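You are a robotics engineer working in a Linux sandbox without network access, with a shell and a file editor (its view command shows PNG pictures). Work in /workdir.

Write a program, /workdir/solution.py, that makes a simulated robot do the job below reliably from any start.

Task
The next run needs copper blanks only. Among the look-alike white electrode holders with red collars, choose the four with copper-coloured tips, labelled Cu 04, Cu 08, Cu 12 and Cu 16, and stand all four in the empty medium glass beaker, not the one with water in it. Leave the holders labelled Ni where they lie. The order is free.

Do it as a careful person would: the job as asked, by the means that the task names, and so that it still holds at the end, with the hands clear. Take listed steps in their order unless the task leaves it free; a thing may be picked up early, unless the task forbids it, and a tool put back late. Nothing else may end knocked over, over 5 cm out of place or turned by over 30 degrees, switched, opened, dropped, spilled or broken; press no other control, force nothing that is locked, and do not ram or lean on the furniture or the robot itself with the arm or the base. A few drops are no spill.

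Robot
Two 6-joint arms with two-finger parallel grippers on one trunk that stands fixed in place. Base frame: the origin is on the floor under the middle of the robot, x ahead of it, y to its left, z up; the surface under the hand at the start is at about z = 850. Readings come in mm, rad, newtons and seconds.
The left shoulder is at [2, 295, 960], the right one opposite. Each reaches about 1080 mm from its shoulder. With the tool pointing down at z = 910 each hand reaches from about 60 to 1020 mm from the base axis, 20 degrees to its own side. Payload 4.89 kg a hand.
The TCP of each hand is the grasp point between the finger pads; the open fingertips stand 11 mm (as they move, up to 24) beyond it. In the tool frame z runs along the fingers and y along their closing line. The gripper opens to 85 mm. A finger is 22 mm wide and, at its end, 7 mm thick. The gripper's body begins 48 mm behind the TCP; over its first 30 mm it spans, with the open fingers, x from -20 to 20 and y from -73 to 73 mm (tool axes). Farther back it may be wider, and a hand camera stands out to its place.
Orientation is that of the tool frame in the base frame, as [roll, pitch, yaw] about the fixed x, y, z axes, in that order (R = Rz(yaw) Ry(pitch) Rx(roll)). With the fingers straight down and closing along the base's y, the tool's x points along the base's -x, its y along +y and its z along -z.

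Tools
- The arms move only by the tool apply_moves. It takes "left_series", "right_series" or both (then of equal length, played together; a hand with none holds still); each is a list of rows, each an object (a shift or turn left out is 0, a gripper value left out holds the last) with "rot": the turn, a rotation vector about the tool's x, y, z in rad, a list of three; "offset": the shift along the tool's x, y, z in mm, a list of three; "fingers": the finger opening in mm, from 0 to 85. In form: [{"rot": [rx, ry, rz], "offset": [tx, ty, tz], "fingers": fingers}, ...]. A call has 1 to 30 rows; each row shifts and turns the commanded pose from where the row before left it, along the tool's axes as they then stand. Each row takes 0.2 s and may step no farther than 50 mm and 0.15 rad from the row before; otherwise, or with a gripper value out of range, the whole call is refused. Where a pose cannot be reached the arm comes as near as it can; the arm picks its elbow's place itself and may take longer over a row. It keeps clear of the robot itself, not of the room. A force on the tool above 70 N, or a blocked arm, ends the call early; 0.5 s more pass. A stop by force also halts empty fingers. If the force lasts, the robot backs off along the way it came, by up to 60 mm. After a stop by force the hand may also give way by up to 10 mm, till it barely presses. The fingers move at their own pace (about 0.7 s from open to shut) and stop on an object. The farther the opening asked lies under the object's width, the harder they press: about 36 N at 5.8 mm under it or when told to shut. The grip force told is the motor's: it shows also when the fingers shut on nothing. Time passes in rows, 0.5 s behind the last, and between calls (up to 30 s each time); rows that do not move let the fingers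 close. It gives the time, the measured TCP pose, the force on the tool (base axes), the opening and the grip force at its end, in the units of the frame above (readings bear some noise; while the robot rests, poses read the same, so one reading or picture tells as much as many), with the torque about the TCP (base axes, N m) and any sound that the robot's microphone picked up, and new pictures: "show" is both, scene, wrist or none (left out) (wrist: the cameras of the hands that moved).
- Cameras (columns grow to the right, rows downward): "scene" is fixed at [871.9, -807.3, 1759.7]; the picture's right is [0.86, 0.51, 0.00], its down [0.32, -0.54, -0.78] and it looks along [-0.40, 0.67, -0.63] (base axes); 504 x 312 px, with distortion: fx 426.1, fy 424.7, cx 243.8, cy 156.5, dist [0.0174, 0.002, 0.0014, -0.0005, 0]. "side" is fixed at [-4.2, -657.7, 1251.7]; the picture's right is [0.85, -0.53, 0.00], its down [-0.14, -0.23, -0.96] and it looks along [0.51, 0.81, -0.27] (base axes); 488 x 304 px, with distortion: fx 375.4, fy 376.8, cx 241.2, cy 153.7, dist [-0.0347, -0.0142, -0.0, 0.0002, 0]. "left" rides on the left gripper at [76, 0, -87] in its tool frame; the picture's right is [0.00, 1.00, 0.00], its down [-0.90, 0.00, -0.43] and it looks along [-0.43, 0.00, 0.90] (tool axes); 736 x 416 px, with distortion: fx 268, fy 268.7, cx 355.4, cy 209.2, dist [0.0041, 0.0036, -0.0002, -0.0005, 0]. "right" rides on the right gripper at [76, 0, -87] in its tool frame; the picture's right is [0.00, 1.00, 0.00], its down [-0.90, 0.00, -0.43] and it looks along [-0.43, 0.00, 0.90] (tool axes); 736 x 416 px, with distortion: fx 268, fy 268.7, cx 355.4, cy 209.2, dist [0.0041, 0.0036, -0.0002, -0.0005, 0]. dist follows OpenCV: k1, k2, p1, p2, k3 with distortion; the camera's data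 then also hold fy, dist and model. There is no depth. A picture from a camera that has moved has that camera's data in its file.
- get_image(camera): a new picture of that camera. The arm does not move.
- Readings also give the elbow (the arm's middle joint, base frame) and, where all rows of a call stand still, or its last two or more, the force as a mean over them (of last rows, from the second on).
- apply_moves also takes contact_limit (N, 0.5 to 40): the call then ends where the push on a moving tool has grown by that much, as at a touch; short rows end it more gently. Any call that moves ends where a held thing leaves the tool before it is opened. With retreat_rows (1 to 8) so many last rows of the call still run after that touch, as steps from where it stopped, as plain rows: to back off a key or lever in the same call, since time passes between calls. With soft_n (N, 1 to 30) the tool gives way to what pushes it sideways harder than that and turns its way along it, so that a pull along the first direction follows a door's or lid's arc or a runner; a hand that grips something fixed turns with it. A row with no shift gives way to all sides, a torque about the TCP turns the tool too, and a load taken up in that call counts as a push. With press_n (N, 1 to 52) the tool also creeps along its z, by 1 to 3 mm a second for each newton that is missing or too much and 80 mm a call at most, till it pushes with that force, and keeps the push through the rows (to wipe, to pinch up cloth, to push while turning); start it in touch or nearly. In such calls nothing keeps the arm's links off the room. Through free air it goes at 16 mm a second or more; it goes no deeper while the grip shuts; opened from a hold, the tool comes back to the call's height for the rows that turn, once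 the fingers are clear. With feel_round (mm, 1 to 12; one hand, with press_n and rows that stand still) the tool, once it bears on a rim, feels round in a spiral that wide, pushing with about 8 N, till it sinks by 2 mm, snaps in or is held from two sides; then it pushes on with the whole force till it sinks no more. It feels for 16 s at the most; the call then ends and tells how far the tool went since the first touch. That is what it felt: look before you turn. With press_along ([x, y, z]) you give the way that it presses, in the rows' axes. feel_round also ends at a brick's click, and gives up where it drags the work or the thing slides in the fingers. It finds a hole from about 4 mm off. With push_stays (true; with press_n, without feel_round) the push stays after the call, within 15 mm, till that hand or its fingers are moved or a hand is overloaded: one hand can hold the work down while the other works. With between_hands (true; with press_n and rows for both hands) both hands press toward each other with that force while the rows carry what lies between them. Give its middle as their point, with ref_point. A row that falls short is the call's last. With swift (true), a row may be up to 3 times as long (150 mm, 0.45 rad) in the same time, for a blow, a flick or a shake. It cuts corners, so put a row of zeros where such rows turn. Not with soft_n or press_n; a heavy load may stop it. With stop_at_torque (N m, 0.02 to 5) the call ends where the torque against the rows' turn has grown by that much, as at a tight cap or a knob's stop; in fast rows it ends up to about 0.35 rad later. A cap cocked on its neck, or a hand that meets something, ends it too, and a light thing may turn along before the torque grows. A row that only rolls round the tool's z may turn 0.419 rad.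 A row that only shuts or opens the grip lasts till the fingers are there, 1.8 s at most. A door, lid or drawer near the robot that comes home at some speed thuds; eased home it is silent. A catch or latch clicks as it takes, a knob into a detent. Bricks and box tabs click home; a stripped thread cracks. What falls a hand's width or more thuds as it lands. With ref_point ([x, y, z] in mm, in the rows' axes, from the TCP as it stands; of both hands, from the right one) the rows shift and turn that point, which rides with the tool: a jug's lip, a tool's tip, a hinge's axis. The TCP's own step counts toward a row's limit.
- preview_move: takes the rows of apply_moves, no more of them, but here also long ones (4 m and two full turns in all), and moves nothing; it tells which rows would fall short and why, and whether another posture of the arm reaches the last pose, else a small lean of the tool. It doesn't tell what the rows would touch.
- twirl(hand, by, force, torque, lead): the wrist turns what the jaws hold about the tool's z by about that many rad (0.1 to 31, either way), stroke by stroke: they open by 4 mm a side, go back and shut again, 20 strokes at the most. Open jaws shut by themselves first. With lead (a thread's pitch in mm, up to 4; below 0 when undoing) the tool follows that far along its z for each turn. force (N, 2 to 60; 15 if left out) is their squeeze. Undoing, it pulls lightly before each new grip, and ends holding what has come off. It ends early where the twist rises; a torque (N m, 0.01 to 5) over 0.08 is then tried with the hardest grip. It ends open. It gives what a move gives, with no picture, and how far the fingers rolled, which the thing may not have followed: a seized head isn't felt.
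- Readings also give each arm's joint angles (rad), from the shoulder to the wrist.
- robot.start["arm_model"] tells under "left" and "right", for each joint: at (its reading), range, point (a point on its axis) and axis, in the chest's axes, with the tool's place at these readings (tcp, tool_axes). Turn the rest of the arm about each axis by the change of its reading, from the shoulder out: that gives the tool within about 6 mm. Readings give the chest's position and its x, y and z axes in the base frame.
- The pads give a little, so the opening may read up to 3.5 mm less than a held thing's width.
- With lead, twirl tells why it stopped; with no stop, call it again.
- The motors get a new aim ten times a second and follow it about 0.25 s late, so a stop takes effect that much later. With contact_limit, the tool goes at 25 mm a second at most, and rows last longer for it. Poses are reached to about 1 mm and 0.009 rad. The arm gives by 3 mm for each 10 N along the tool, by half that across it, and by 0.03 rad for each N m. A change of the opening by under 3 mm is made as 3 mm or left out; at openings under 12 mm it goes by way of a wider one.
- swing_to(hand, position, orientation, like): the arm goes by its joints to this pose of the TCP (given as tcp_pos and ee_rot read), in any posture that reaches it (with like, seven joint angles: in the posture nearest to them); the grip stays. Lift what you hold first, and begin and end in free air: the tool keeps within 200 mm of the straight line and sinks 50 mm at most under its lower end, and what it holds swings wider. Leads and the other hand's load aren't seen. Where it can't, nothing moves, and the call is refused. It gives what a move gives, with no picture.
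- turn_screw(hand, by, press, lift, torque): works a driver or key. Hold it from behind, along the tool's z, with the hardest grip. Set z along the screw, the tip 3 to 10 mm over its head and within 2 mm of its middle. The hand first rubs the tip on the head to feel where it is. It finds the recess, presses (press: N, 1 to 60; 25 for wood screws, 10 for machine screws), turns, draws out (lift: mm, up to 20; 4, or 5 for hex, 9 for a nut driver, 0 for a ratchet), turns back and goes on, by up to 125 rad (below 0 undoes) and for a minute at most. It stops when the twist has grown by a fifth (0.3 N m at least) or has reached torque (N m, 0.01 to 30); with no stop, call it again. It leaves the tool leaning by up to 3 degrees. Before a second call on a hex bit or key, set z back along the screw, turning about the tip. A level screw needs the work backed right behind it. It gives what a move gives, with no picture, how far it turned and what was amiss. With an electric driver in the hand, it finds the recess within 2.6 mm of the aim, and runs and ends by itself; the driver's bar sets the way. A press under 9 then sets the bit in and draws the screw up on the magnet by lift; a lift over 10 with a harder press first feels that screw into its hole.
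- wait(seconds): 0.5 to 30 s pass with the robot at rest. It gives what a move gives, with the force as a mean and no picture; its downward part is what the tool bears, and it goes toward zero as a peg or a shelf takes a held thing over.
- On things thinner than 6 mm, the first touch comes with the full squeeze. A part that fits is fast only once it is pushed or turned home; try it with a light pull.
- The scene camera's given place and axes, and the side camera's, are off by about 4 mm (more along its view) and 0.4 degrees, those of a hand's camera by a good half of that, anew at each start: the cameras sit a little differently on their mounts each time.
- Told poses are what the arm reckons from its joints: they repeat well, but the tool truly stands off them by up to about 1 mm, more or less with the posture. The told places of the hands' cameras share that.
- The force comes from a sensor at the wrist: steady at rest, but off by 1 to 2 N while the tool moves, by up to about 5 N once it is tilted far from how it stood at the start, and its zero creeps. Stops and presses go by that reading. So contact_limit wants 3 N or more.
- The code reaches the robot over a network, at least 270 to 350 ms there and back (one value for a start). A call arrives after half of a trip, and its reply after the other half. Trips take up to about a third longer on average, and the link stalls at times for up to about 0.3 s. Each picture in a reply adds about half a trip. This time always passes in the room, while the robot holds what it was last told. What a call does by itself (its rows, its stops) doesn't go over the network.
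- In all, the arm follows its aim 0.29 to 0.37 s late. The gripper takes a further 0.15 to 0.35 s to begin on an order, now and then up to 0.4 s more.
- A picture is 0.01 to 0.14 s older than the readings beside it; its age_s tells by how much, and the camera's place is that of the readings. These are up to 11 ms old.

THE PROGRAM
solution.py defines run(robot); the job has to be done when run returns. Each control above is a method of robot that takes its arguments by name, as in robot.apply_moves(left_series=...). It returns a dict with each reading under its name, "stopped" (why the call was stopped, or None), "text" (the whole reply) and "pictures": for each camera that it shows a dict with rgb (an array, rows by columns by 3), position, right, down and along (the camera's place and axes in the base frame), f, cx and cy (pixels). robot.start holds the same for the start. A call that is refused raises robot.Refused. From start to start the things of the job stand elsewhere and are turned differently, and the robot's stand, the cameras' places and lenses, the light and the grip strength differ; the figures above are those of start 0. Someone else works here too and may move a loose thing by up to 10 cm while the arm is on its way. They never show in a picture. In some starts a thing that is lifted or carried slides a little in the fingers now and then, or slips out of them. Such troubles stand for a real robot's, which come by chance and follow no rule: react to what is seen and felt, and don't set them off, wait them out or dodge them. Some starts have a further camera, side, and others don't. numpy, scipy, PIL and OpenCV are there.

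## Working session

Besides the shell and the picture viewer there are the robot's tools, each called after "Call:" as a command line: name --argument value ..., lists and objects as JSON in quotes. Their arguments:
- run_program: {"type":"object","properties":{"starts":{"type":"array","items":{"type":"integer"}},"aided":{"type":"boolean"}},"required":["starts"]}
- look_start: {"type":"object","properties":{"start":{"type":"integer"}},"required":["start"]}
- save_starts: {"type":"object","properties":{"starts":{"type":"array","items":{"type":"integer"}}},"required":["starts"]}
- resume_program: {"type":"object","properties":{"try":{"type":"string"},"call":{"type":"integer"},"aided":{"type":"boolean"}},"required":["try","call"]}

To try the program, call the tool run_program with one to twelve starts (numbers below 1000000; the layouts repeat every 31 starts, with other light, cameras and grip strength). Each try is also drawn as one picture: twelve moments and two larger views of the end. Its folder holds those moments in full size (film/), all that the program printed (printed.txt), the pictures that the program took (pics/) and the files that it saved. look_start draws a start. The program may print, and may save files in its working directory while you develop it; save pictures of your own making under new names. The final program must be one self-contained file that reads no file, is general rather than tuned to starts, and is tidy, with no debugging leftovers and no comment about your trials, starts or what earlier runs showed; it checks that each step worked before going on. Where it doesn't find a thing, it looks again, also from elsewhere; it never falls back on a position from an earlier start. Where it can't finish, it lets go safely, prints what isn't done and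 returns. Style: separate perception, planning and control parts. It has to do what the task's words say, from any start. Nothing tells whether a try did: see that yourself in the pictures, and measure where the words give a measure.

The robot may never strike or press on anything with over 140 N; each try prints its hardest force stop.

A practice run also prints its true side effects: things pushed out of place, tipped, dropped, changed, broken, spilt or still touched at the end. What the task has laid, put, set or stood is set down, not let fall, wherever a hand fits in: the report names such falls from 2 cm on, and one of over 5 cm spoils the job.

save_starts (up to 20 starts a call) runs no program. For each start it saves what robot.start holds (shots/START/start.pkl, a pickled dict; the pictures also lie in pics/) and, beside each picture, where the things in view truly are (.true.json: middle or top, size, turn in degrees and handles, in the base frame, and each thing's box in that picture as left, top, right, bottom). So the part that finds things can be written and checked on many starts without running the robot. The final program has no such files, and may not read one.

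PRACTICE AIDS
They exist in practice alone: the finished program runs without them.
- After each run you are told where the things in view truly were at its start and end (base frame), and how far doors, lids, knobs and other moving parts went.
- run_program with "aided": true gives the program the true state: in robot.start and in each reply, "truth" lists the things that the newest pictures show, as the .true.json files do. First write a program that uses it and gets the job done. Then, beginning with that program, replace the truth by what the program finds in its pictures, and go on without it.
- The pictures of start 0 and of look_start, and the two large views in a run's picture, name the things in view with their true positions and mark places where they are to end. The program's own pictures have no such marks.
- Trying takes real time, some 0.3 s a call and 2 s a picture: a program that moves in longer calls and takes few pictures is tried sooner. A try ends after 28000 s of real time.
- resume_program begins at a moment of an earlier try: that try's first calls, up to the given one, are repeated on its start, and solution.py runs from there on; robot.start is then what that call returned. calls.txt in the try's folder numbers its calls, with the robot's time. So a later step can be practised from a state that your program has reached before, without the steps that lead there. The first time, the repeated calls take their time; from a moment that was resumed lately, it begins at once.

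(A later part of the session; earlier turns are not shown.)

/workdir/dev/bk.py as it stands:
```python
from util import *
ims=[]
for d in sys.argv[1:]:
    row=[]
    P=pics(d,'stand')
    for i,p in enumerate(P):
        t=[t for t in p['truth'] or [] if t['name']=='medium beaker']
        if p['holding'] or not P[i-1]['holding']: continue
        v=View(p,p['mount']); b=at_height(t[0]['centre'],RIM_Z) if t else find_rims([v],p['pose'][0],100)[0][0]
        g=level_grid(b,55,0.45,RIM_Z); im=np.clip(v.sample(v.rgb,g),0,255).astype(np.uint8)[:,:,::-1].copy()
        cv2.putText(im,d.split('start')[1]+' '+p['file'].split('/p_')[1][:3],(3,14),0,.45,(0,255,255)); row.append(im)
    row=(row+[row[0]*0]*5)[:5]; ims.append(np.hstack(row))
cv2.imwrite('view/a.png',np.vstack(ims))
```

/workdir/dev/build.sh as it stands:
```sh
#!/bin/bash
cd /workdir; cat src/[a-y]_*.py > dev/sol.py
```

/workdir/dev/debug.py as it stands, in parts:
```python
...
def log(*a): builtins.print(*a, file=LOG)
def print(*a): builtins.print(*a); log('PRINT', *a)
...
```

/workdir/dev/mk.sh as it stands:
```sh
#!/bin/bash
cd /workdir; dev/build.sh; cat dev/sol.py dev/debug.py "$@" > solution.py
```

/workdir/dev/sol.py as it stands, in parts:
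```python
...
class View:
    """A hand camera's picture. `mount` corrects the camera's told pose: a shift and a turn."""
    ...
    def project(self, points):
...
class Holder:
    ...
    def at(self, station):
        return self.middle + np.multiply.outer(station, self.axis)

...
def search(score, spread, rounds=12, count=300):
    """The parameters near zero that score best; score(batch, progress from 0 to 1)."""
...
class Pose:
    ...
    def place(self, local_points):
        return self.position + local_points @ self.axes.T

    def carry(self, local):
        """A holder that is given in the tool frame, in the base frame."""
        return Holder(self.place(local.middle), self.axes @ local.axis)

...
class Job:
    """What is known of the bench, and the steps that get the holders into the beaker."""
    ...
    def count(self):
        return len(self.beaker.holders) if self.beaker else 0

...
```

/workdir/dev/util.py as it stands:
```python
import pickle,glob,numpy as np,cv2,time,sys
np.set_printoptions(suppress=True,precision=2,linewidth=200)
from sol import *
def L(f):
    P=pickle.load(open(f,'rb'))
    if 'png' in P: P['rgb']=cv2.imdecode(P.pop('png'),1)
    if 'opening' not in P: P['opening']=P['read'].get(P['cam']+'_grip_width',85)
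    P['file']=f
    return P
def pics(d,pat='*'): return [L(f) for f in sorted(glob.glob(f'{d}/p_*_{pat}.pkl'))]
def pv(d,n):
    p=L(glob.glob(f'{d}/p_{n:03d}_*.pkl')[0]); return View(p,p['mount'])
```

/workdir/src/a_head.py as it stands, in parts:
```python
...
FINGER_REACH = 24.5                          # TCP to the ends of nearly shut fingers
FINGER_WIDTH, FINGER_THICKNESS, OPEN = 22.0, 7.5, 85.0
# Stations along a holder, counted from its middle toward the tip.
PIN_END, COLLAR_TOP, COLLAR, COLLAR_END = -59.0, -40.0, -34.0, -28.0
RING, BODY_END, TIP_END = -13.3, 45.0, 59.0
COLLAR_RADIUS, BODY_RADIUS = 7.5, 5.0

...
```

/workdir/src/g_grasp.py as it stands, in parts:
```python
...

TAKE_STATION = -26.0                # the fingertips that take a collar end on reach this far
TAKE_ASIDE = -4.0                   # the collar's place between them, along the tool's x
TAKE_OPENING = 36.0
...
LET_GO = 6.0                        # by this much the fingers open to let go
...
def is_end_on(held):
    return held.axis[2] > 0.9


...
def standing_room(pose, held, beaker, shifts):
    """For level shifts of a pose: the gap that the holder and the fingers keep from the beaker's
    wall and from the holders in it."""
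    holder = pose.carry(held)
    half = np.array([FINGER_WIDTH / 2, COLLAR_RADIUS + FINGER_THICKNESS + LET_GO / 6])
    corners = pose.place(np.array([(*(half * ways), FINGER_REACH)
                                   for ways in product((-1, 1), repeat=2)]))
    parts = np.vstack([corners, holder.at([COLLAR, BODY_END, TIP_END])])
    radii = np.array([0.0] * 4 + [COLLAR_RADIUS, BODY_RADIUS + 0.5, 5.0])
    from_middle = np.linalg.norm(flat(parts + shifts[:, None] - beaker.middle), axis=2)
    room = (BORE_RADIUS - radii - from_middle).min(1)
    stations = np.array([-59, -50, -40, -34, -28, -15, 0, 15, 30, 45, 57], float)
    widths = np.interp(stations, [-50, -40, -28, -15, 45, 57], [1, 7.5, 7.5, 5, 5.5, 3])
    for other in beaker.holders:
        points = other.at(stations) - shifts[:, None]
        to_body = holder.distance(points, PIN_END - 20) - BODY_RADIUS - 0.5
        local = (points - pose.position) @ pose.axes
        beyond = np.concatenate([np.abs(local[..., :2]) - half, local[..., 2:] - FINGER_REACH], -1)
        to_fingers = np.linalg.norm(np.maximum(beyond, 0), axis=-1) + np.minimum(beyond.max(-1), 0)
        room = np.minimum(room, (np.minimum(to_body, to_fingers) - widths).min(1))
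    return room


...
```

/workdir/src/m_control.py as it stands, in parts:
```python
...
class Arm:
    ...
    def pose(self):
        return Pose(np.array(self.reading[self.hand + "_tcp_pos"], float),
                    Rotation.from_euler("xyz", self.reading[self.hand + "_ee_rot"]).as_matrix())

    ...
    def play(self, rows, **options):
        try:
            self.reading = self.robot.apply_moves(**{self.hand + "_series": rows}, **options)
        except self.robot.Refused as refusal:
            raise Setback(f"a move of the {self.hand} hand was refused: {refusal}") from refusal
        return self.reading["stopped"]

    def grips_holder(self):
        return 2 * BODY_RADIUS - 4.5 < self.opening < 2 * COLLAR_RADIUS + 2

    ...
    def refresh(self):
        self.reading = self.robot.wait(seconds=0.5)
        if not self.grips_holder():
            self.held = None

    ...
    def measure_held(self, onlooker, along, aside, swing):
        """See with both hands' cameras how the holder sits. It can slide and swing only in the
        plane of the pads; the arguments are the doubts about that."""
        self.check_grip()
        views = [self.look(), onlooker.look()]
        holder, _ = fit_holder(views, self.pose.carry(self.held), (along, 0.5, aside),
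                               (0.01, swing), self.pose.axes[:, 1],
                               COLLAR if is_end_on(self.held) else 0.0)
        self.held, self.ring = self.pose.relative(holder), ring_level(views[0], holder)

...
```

```bash
cd /workdir && awk '/^STAND/{n++} n==3' runs/008_start13/log.txt | sed 's/array//g' | cut -c1-230 | head -36; grep '   held' runs/008_start13/log.txt | cut -c1-200
```

```text
STAND [left] t 370.3
   pic 56 left [ 557.   127.4 1098.6]
      T [('e', [514.0, 63.0, 912.0], 9), ('m', [532.0, 68.0, 898.0], 0), ('e', [550.0, 71.0, 912.0], 10), ('e', [560.0, 127.0, 1051.0], 1)]
   pic 57 left [ 557.     7.3 1098.2]
      T [('e', [514.0, 63.0, 912.0], 9), ('m', [532.0, 68.0, 898.0], 0), ('e', [550.0, 71.0, 912.0], 10), ('e', [560.0, 7.0, 1050.0], 1)]
   find_rim  -> [[531.79  69.2  945.  ] 0.70] 0.2s
   shows_rim [ 1.01 -1.03  0.  ] 0.73 True
   standing_holders  -> [H([549.6  70.6 911.7] [-0.18 -0.08 -0.98]) H([513.7  62.5 911.4] [ 0.14  0.01 -0.99])] 0.0s
   plan_standing  -> P([529.8  80.9 961.9] z[-0.03 -0.07 -1.  ] x[-0.34 -0.94  0.08]) 1.1s
   room [2.78] collar/tip [-1.5  15.   -4.27  7.38] others [([24.,  4.,  7., -3.]), ([-23.,  -7., -10.,  -6.])]
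   pic 58 left [ 534.4   91.4 1093.6]
      T [('e', [514.0, 63.0, 912.0], 9), ('m', [532.0, 68.0, 898.0], 0), ('e', [550.0, 71.0, 912.0], 10), ('e', [534.0, 91.0, 1045.0], 5)]
   slid px 0.1
   shows_rim [ 0.06 -1.37  0.  ] 0.75 True
   feel left [530.41  82.74 983.84] False miss [ 0.39  1.46 -0.94] F [-0.1, -0.1, 0.2] w 14.7
      TEXT 405.7 stopped in row 25 (left hand): the force on the tool changed by as much as was asked; the commanded pose now lies on the row's line, as far along as the tool got
   feel left [529.6   80.53 956.94] True miss [0.6  1.67 4.06] F [0.1, -0.5, 1.0] w 14.7
   fingers left {'fingers': 20.7} 20.5 [0.0, -0.1, 0.0]
   pic 59 left [ 556.7  129.1 1059.6]
      T [('e', [520.0, 66.0, 912.0], 9), ('m', [536.0, 75.0, 898.0], 0), ('e', [548.0, 79.0, 910.0], 20), ('e', [530.0, 95.0, 912.0], 9)]
   pic 60 left [ 556.7    9.2 1060.1]
      T [('e', [520.0, 66.0, 912.0], 9), ('m', [536.0, 75.0, 898.0], 0), ('e', [548.0, 79.0, 910.0], 20), ('e', [530.0, 95.0, 912.0], 9)]
   find_rim  -> [[535.39  76.15 945.  ] 0.65] 0.2s
   shows_rim [ 0.12 -0.24  0.  ] 0.66 True
   standing_holders  -> [H([528.6  94.9 911.6] [-0.11 -0.15 -0.98]) H([519.   65.6 911.3] [ 0.11  0.07 -0.99]) H([548.9  77.6 912.7] [-0.31 -0.02 -0.95])] 0.0s
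FETCH [H([660.7 101.1 867.9] [ 0.96 -0.01  0.29])] t 416.9
   plan_grasp  -> Grasp(hand='left', flip=-1, tilt=0, station=-3.0, opening=30.0) 0.2s
   pic 61 left [ 686.4  231.9 1004.5]
      T [('e', [520.0, 66.0, 912.0], 9), ('m', [536.0, 75.0, 898.0], 0), ('e', [548.0, 79.0, 910.0], 20), ('e', [530.0, 95.0, 912.0], 9)]
   pic 62 left [ 684.4  -29.8 1004.6]
      T [('e', [520.0, 66.0, 912.0], 9), ('m', [536.0, 75.0, 898.0], 0), ('e', [548.0, 79.0, 910.0], 20), ('e', [530.0, 95.0, 912.0], 9)]
   find_holders  -> [H([660.5 100.9 868.9] [ 0.95 -0.    0.32])] 1.0s
   fit_in_depth  -> H([660.5 100.9 868.8] [ 0.95 -0.01  0.32]) 0.7s
   copper_tint  -> 13.59 0.0s
   copper_tint  -> 13.59 0.0s
   pic 63 left [ 559.9  136.3 1059.1]
   held right H([-0.3 -0.  19.9] [-1.   -0.    0.06]) -> H([-1.4  0.4 19.8] [-1.    0.01  0.07]) world [ 380.58   -1.24 1033.93] w 9.7
   held left H([-3.9 -0.  50.4] [-0.  0.  1.]) -> H([-3.9  0.6 49.4] [0.01 0.   1.  ]) world [ 380.81    0.31 1033.51] w 14.7
   held left H([-0.  -0.  20.1] [-1.    0.    0.06]) -> H([-1.1  0.3 19.9] [-1.    0.01  0.07]) world [ 379.26    0.86 1034.8 ] w 9.7
   held right H([-3.3 -0.  50.9] [ 0. -0.  1.]) -> H([-3.3  0.  50.5] [-0.    0.01  1.  ]) world [ 379.4     1.02 1035.53] w 15.2
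   held right H([-2.8 -0.   9.5] [-0.95  0.   -0.31]) -> H([-3.6  0.2  8.5] [-0.96  0.   -0.28]) world [ 381.12   -1.35 1034.45] w 9.7
   held left H([-3.8 -0.  50.3] [-0.  0.  1.]) -> H([-4.2  0.5 49.5] [ 0.01 -0.    1.  ]) world [ 381.45   -0.4  1034.49] w 14.7
   held left H([ 2.3 -0.   8.6] [ 0.95  0.   -0.32]) -> H([-0.8 -0.1  9.6] [ 0.94  0.01 -0.34]) world [ 379.68   -2.24 1035.73] w 9.7
   held right H([-3.4 -0.  50.4] [0. 0. 1.]) -> H([-3.6 -1.1 54. ] [ 0.01 -0.01  1.  ]) world [ 379.96    0.37 1033.15] w 14.7
```

```bash
cd /workdir && sed -i 's/find_rims(\[v\],p\[.pose.\]\[0\],100)\[0\]\[0\]/find_rim([v],p["pose"][0],100)[0]/' dev/bk.py && python3 dev/bk.py runs/008_start13 runs/008_start17
```

```text
(no output)
```

View /workdir/view/a.png

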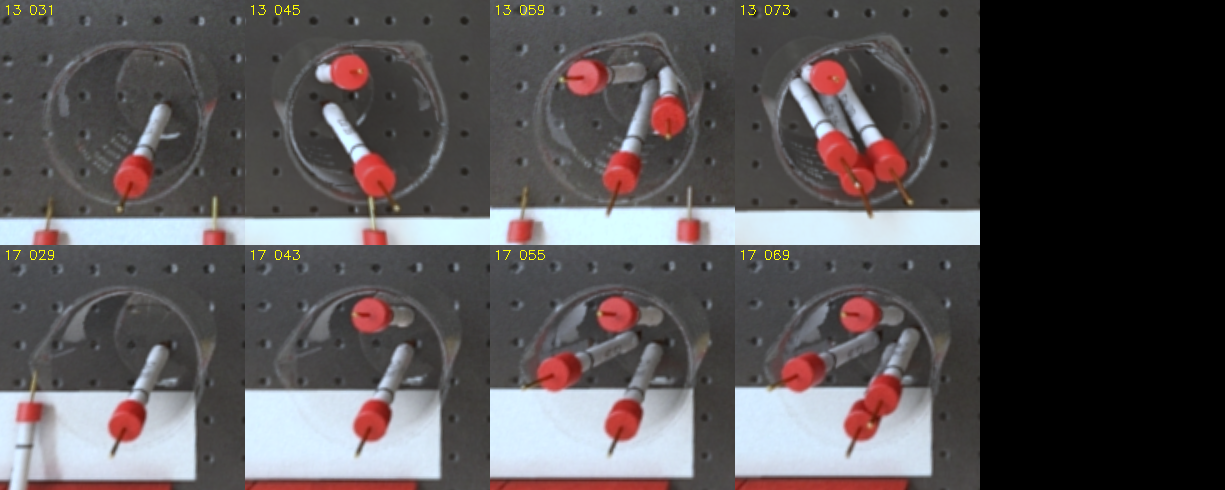

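```bash
cd /workdir && cat > dev/t_miss.py <<'E'
import re,glob,sys,numpy as np
np.set_printoptions(suppress=True,precision=1,linewidth=200)
A=[]
v=lambda s:np.array(s.split(),float)
for d in sys.argv[1:]:
    L=open(d+'/log.txt').read().split('\n')
    for i,l in enumerate(L):
        if l.startswith('   room'):
            try:
                rim=[x for x in L[i-12:i] if 'find_rim' in x][-1]; rim=v(re.search(r'\[+([-\d. ]+)\]',rim).group(1))
                T=[x for x in L[i:i+4] if x.startswith('      T')][0]; m=re.search(r"\('m', \[(.*?), (.*?), ",T); t=np.array([m.group(1),m.group(2)],float)
                s=v(re.search(r'\[(.*?)\]',[x for x in L[i:i+6] if 'shows_rim' in x][0]).group(1))
                F=[v(re.search(r'miss \[(.*?)\]',x).group(1)) for x in L[i:i+12] if x.startswith('   feel')]
                T2=[x for x in L[i+5:i+18] if x.startswith('      T ')][0]; m=re.search(r"\('m', \[(.*?), (.*?), ",T2); t2=np.array([m.group(1),m.group(2)],float)
                A.append([*(rim[:2]-t),*((rim+s)[:2]-t),*F[0][:2],*F[-1][:2],float(l.split()[1].strip('[]')),np.linalg.norm(t2-t)])
            except Exception as e: pass
A=np.array(A); A=A[np.abs(A[:,:2]).max(1)<20]; print(A); print(A.mean(0)); print(np.sqrt((A**2).mean(0)).round(2).tolist(), np.sqrt(((A[:,6:8]-0.7*A[:,4:6])**2).mean(0)))
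E
python3 dev/t_miss.py runs/006* runs/007_start{71,102,36,135,3,45} runs/008*
```

```text
[[-0.1  0.1  0.1  0.7 -0.7 -0.2  0.1 -0.1  6.6  0. ]
 [-0.2  2.  -0.5  1.   1.4  0.   0.2  1.1  2.5  1. ]
 [ 0.1  0.9  1.3  2.1 -0.1  0.8 -0.7 -0.4  1.7  1. ]
 [-1.1  1.  -0.9  0.5 -0.4 -0.5 -0.8 -0.2  1.8  4. ]
 [-1.6  0.7 -1.4  0.7  0.1 -1.4  0.7 -1.4  7.   0. ]
 [-0.4 -0.2  0.7 -1.6  0.1 -0.7 -1.2 -0.3  3.   0. ]
 [-1.   0.5 -0.5  1.7 -0.9 -0.2  0.  -0.1  1.8  1. ]
 [-1.4  0.8 -1.8  1.1  1.3 -0.1  0.6 -0.3  4.   0. ]
 [-1.1  0.  -1.4  0.1  1.2 -0.9  0.4 -0.8  6.8  0. ]
 [ 0.7  0.1  1.4 -0.2 -0.4  0.4  0.4  0.2  3.5  1. ]
 [-1.4  0.  -1.6 -1.  -1.  -1.7 -1.8 -1.2  2.4  3.6]
 [ 1.1 -0.4  1.4 -0.8  0.8 -0.3  2.   1.2  2.   1.4]
 [-0.9  0.2 -1.3  0.5  1.   0.7  0.5  0.8  7.1  0. ]
 [ 0.5 -0.5  0.9  0.2  2.2  0.3  1.6 -0.7  2.5  0. ]
 [-0.  -0.1 -1.3  0.2 -0.6  0.2 -1.   0.5  3.7  4. ]
 [ 0.5 -0.   0.1 -0.1  0.6 -1.   2.  -0.6  2.3 13.9]
 [ 0.7  0.3  1.5 -0.1 -0.2 -0.9 -0.8 -1.8  1.1  7.1]
 [ 0.2  0.5  1.2  0.3 -0.9 -1.2 -0.8 -0.5  6.6  0. ]
 [ 0.6  0.7  1.2  0.5  1.2  0.6  1.7  0.4  2.4  2.8]
 [ 0.6  1.1  0.8 -0.   0.2 -0.6 -0.3  0.6  1.6  5.1]
 [ 1.   1.   0.2  0.6  0.8 -0.3  1.4 -1.3  2.6  1. ]
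 [-0.4 -0.3 -0.5 -0.8 -1.2 -0.7  0.8  0.2  6.7  0. ]
 [-1.6 -1.1 -0.4 -1.8  0.7 -0.4 -0.1 -0.9  3.9  1. ]
 [-1.9 -1.4 -1.3 -2.8  0.6 -0.2  0.3 -0.1  2.3  1. ]
 [-1.8 -1.3 -2.3 -1.6  0.1  0.7 -0.6  0.2  2.4  3. ]
 [-1.9  1.3 -1.9  1.  -1.1  0.6 -0.7  0.5  6.4  0. ]
 [-2.   1.5 -0.7  0.7 -0.4  0.5 -0.2 -0.8  1.4  2.8]
 [-2.6  2.3 -1.2  2.   0.2 -2.1  1.6 -0.1  1.   1. ]
 [-2.2  1.4 -2.7  1.2 -0.4  0.9  1.5  2.2  2.7 10.8]
 [-2.   2.1 -2.1  1.5  6.7  0.8  6.7  0.8  0.9  0. ]
 [-2.2  2.3 -1.9  0.9 -7.3 -5.5 -7.3 -5.5  2.2  0. ]
 [-2.   1.4 -1.5  2.  -2.3 -0.1 -1.6  0.1  2.5  1.4]
 [-1.4  0.2 -1.7 -0.2  1.8 -0.6  2.4 -0.3  7.1  0. ]
 [-1.5  0.3  0.6  0.1  0.5  0.1 -0.6 -0.1  4.2  0. ]
 [ 0.1  0.4 -0.8  0.7  1.8 -0.4  2.6  0.3  7.   0. ]
 [-0.  -0.9  1.2 -1.1 -0.2  1.7 -1.1  2.2  3.   0. ]
 [-0.2  1.2 -0.2 -0.2  0.4  1.5  0.6  1.7  2.8  8.1]
 [-0.2 -0.3  0.7 -1.3  0.8  0.7  1.2  1.2  3.4  0. ]
 [-0.8  0.2  1.5 -1.2  0.2  1.4  0.9  1.1  6.9  0. ]
 [-0.8  0.2  1.1 -0.5  0.3  0.6  0.1  0.5  3.1  0. ]
 [-0.3  0.1  0.8  0.4  2.   0.9  2.1  1.   0.5  3.2]
 [-1.4  0.6  0.6 -0.4  0.2  1.4  1.4  2.1  3.9  2. ]]
[-0.7  0.5 -0.3  0.1  0.2 -0.1  0.3  0.   3.5  1.9]
[1.24, 1.0, 1.27, 1.08, 1.81, 1.21, 1.92, 1.27, 4.05, 3.61] [1.  0.7]
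```

```bash
cd /workdir && rm -rf dev/src_collar && cp -r src dev/src_collar && python3 - <<'E'
def sub(f,a,b):
    s=open(f).read(); assert s.count(a)==1,(f,a); open(f,'w').write(s.replace(a,b))
f='src/a_head.py'
sub(f,'PIN_END, COLLAR_TOP, COLLAR, COLLAR_END = -59.0, -40.0, -34.0, -28.0','PIN_END, PIN, COLLAR_TOP, COLLAR, COLLAR_END = -59.0, -51.0, -40.0, -34.0, -28.0')
sub(f,'COLLAR_RADIUS, BODY_RADIUS = 7.5, 5.0','PIN_RADIUS, COLLAR_RADIUS, BODY_RADIUS = 1.0, 7.5, 5.0')
f='src/g_grasp.py'
sub(f,'TAKE_STATION = -26.0 ','TAKE_STATION = -43.0 ')
sub(f,'TAKE_ASIDE = -4.0 ','TAKE_ASIDE = 0.0 ')
sub(f,'''    half = np.array([FINGER_WIDTH / 2, COLLAR_RADIUS + FINGER_THICKNESS + LET_GO / 6])
    corners = pose.place(np.array([(*(half * ways), FINGER_REACH)
                                   for ways in product((-1, 1), repeat=2)]))
    parts = np.vstack([corners, holder.at([COLLAR, BODY_END, TIP_END])])
    radii = np.array([0.0] * 4 + [COLLAR_RADIUS, BODY_RADIUS + 0.5, 5.0])
''','''    half = np.array([FINGER_WIDTH / 2, PIN_RADIUS + FINGER_THICKNESS + LET_GO / 2])
    parts = holder.at([COLLAR, BODY_END, TIP_END])
    radii = np.array([COLLAR_RADIUS, BODY_RADIUS + 0.5, 5.0])
''')
f='src/m_control.py'
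sub(f,'return 2 * BODY_RADIUS - 4.5 < self.opening','return -5 < self.opening')
sub(f,'COLLAR if is_end_on(self.held)','PIN if is_end_on(self.held)')
E
cat > dev/x1.py <<'E'
MOST_SETBACKS = 1
_fin = Job.finish
def finish(self):
    _fin(self)
    for a in self.arms.values():
        a.play([{"fingers": 0.0}, {}]); log('empty', a.opening)
        for _ in range(6): a.refresh(); log('empty', a.opening, a.reading[a.hand + '_gripper_force'])
Job.finish = finish
E
dev/mk.sh dev/x1.py
```

```text
(no output)
```

Call:
run_program --starts '[13]' --aided true

```text
start 13: the program ran to its end; ended at 546 s after 259 calls; force stops 0; side effects: none; picture: runs/009_start13/film.png
truly, at the start (base frame, mm): electrode holder middle [431.0, 190.0, 856.0], turned -90.0 degrees; medium beaker middle [532.0, 68.0, 898.0], turned 143.0 degrees; electrode holder middle [371.0, -130.0, 856.0], turned -90.0 degrees; electrode holder middle [660.0, 100.0, 870.0], turned -90.0 degrees; electrode holder middle [660.0, -116.0, 870.0], turned -90.0 degrees; webcam middle [689.0, -398.0, 909.0], turned -90.0 degrees; red crocodile clip middle [471.0, -221.0, 855.0], turned 0.0 degrees; purge tube connector middle [779.0, 380.0, 1019.0], turned -90.0 degrees; red lead middle [545.0, -412.0, 852.0]; stirring speed knob middle [711.0, 357.0, 922.0], turned to 0.0 degrees (shut 0.0, open 280.0); green crocodile clip middle [814.0, 328.0, 998.0], turned -90.0 degrees; heat knob middle [711.0, 403.0, 922.0], turned to 0.0 degrees (shut 0.0, open 280.0); electrode holder middle [371.0, 330.0, 856.0], turned -90.0 degrees; paper strip middle [647.0, -68.0, 850.0], its own corners [[619.0, 204.0, 850.0], [618.0, -341.0, 850.0], [676.0, -341.0, 850.0], [677.0, 204.0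, 850.0]], 100% lying open; purge tube middle [814.0, 427.0, 1049.0]; cell cap middle [845.0, 380.0, 1024.0], turned -90.0 degrees
truly, at the end (base frame, mm): electrode holder middle [527.0, 80.0, 910.0], turned -1.0 degrees; medium beaker middle [532.0, 68.0, 898.0], turned 143.0 degrees; electrode holder middle [513.0, 62.0, 913.0], turned -178.0 degrees; electrode holder middle [542.0, 70.0, 909.0], turned 12.0 degrees; electrode holder middle [517.0, 76.0, 912.0], turned 98.0 degrees; electrode holder middle [371.0, 330.0, 856.0], turned -90.0 degrees; red crocodile clip middle [471.0, -221.0, 855.0], turned 0.0 degrees; red lead middle [545.0, -412.0, 852.0]
truly, parts that move: stirring speed knob turns from 0 (shut) to 280 (open) degrees: 0 at the start, 0 to 0 on the way, 0 at the end; heat knob turns from 0 (shut) to 280 (open) degrees: 0 at the start, 0 to 0 on the way, 0 at the end; boss head clamp slides from -40 (shut) to 60 (open) mm: -0 at the start, -0 to -0 on the way, -0 at the end; potentiostat power button slides from 0 (shut) to 2 (open) mm: -0 at the start, -0 to -0 on the way, -0 at the end; potentiostat run button slides from 0 (shut) to 2 (open) mm: -0 at the start, -0 to -0 on the way, -0 at the end
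Done: 4 copper holders stand in the beaker.
```

```bash
cd /workdir; python3 dev/brief.py runs/009_*; grep -E 'fingers|held|empty|slid|room|feel.*True' runs/009_start13/log.txt | sed 's/array//g' | cut -c1-200; grep '      T ' runs/009_start13/log.txt | tail -1
```

```text
runs/009_start13 
  SURVEY rim0.43 n0 
  P cu17.65 cu17.65 righ,1,0,0,30 H S n0 room[7.] touch3.8 n1 
  P cu12.16 cu12.16 left,1,0,0,30 H S n1 room[7.] touch3.98 n2 
  P cu15.79 cu15.79 righ,1,0,-3,30 H S n2 room[6.94] touch3.86 n3 
  P cu15.46 cu15.46 left,-1,0,-3,30 H d[-3,0,0] d[-1,0,3] S n3 room[6.98] touch4.15 n4 <Done: 4 copper holders stand in the beaker.>
   fingers right {'fingers': 0.0} 9.7 [0.8, -0.3, 0.4]
   held right H([ 0.3  0.  20.1] [-1.    0.    0.06]) -> H([-0.7  0.8 20.8] [-1.    0.01  0.07]) world [ 380.75   -0.14 1033.11] w 9.7
   fingers left {'fingers': 0.0} 2.1 [-1.4, -1.4, 0.9]
   fingers right {'fingers': 29.7} 30.4 [1.9, 0.6, 0.4]
   held left H([ 0.2  0.  68. ] [ 0.01 -0.    1.  ]) -> H([ 0.1  0.9 67.8] [0.01 0.01 1.  ]) world [ 380.66    0.48 1033.14] w 2.1
   room [7.] collar/tip [-18.     0.    -9.89   0.  ] others []
   slid px -0.1
   feel left [511.22  68.44 974.8 ] True miss [ 0.78 -1.84  3.8 ] F [-0.2, 0.1, 0.9] w 2.1
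   fingers left {'fingers': 8.1} 8.1 [-0.2, -0.1, -0.2]
   fingers left {'fingers': 0.0} 9.7 [-0.3, 0.1, -0.1]
   held left H([-0.  -0.  21.2] [-1.    0.    0.05]) -> H([-0.8  0.5 20.4] [-1.    0.01  0.07]) world [ 380.14    1.37 1034.96] w 9.7
   fingers right {'fingers': 0.0} 2.3 [1.1, 1.4, 0.0]
   fingers left {'fingers': 29.7} 29.9 [-1.4, -1.1, 0.6]
   held right H([ 1.   0.  67.7] [-0. -0.  1.]) -> H([ 1.5 -0.3 67.5] [-0.   -0.01  1.  ]) world [ 380.09    0.65 1034.66] w 2.1
   room [7.] collar/tip [18.    0.    9.89  0.  ] others [([-23.,  -2.,  -9.,  -7.])]
   slid px -0.3
   feel right [554.32  66.81 974.42] True miss [0.88 0.69 3.98] F [-0.3, -0.4, 1.4] w 2.1
   fingers right {'fingers': 8.1} 8.1 [0.0, -0.5, 0.7]
   fingers right {'fingers': 0.0} 9.7 [-0.3, -0.6, 0.8]
   held right H([-2.9 -0.   9.4] [-0.95 -0.   -0.3 ]) -> H([-3.9  0.6  8.8] [-0.96  0.   -0.28]) world [ 380.71   -0.28 1034.61] w 9.7
   fingers left {'fingers': 0.0} 2.1 [-1.9, -1.3, 3.3]
   fingers right {'fingers': 29.7} 29.9 [2.1, -0.1, -0.5]
   held left H([ 0.6 -0.  67.5] [ 0. -0.  1.]) -> H([ 0.4  0.9 67.2] [-0.    0.01  1.  ]) world [ 380.91    0.44 1033.44] w 2.1
   room [6.94] collar/tip [-1.5  18.   -0.09 10.02] others [([23.,  1., 10., -3.]), ([-24.,  -2.,  -7.,  -6.])]
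   slid px -0.1
   feel left [530.31  88.04 974.24] True miss [-0.21  0.56  3.86] F [-0.1, 0.1, 1.1] w 2.1
   fingers left {'fingers': 8.1} 8.1 [-0.2, 0.1, 0.0]
   fingers left {'fingers': 0.0} 9.7 [0.0, 0.0, 0.1]
   held left H([ 3.4 -0.   9.7] [ 0.95 -0.   -0.31]) -> H([ 0.5 -0.1 10.2] [ 0.95  0.01 -0.32]) world [ 380.26   -3.   1036.92] w 9.7
   fingers right {'fingers': 0.0} 2.1 [1.4, -0.1, 1.1]
   fingers left {'fingers': 29.7} 29.9 [-0.9, -1.3, 0.5]
   held right H([-0.3 -0.  67.2] [ 0. -0.  1.]) -> H([-1.2 -0.2 70.5] [ 0.02 -0.    1.  ]) world [ 381.12    0.11 1035.47] w 2.1
   room [6.98] collar/tip [  6.   -16.5   -1.62 -19.27] others [([23.,  1., 10., -3.]), ([-4., 24.,  0., 14.]), ([-24.,  -2.,  -9.,  -5.])]
   slid px -0.1
   feel right [538.93  49.92 977.75] True miss [-0.33  0.38  4.15] F [0.2, -0.7, 1.5] w 2.1
   fingers right {'fingers': 8.1} 8.1 [0.3, -0.9, 0.8]
   fingers left {'fingers': 0.0} 0.0 [0.3, 0.1, 0.0]
empty 0.0
empty 0.0 22.1
empty 0.0 22.5
empty 0.0 22.1
empty 0.0 21.9
empty 0.0 22.4
empty 0.0 22.0
   fingers right {'fingers': 0.0} 0.0 [-0.3, -1.1, 0.4]
empty 0.0
empty 0.0 23.1
empty 0.0 23.2
empty 0.0 23.5
empty 0.0 22.8
empty 0.0 23.8
empty 0.0 23.6
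      T [('e', [527.0, 80.0, 910.0], 20), ('m', [532.0, 68.0, 898.0], 0), ('e', [513.0, 62.0, 913.0], 9), ('e', [542.0, 70.0, 909.0], 25), ('e', [517.0, 76.0, 912.0], 14)]
```

```bash
cd /workdir && python3 dev/bk.py runs/009_start13 && cat > dev/hv.py <<'E'
from util import *
d=sys.argv[1]; P=pics(d,'hand_over'); rows=[[],[]]
for k in range(0,len(P),4):
    own,other=P[k+2],P[k+3]; h=Pose(*own['pose']).carry(Holder(*own['held']))
    for r,p in zip(rows,(own,other)):
        v=View(p,p['mount']); c=v.project(h.at(-10 if p is own else 5)).astype(int)
        im=cv2.getRectSubPix(p['rgb'],(102,170),(float(c[0]),float(c[1])))[:,:,::-1]
        r.append(cv2.resize(im,None,fx=3,fy=3,interpolation=cv2.INTER_CUBIC))
a=cv2.imread('view/a.png'); M=np.vstack([np.hstack(r[:4]) for r in rows]); cv2.imwrite('view/b.png',np.vstack([M,a[:,:M.shape[1]]]))
E
python3 dev/hv.py runs/009_start13
```

```text
(no output)
```

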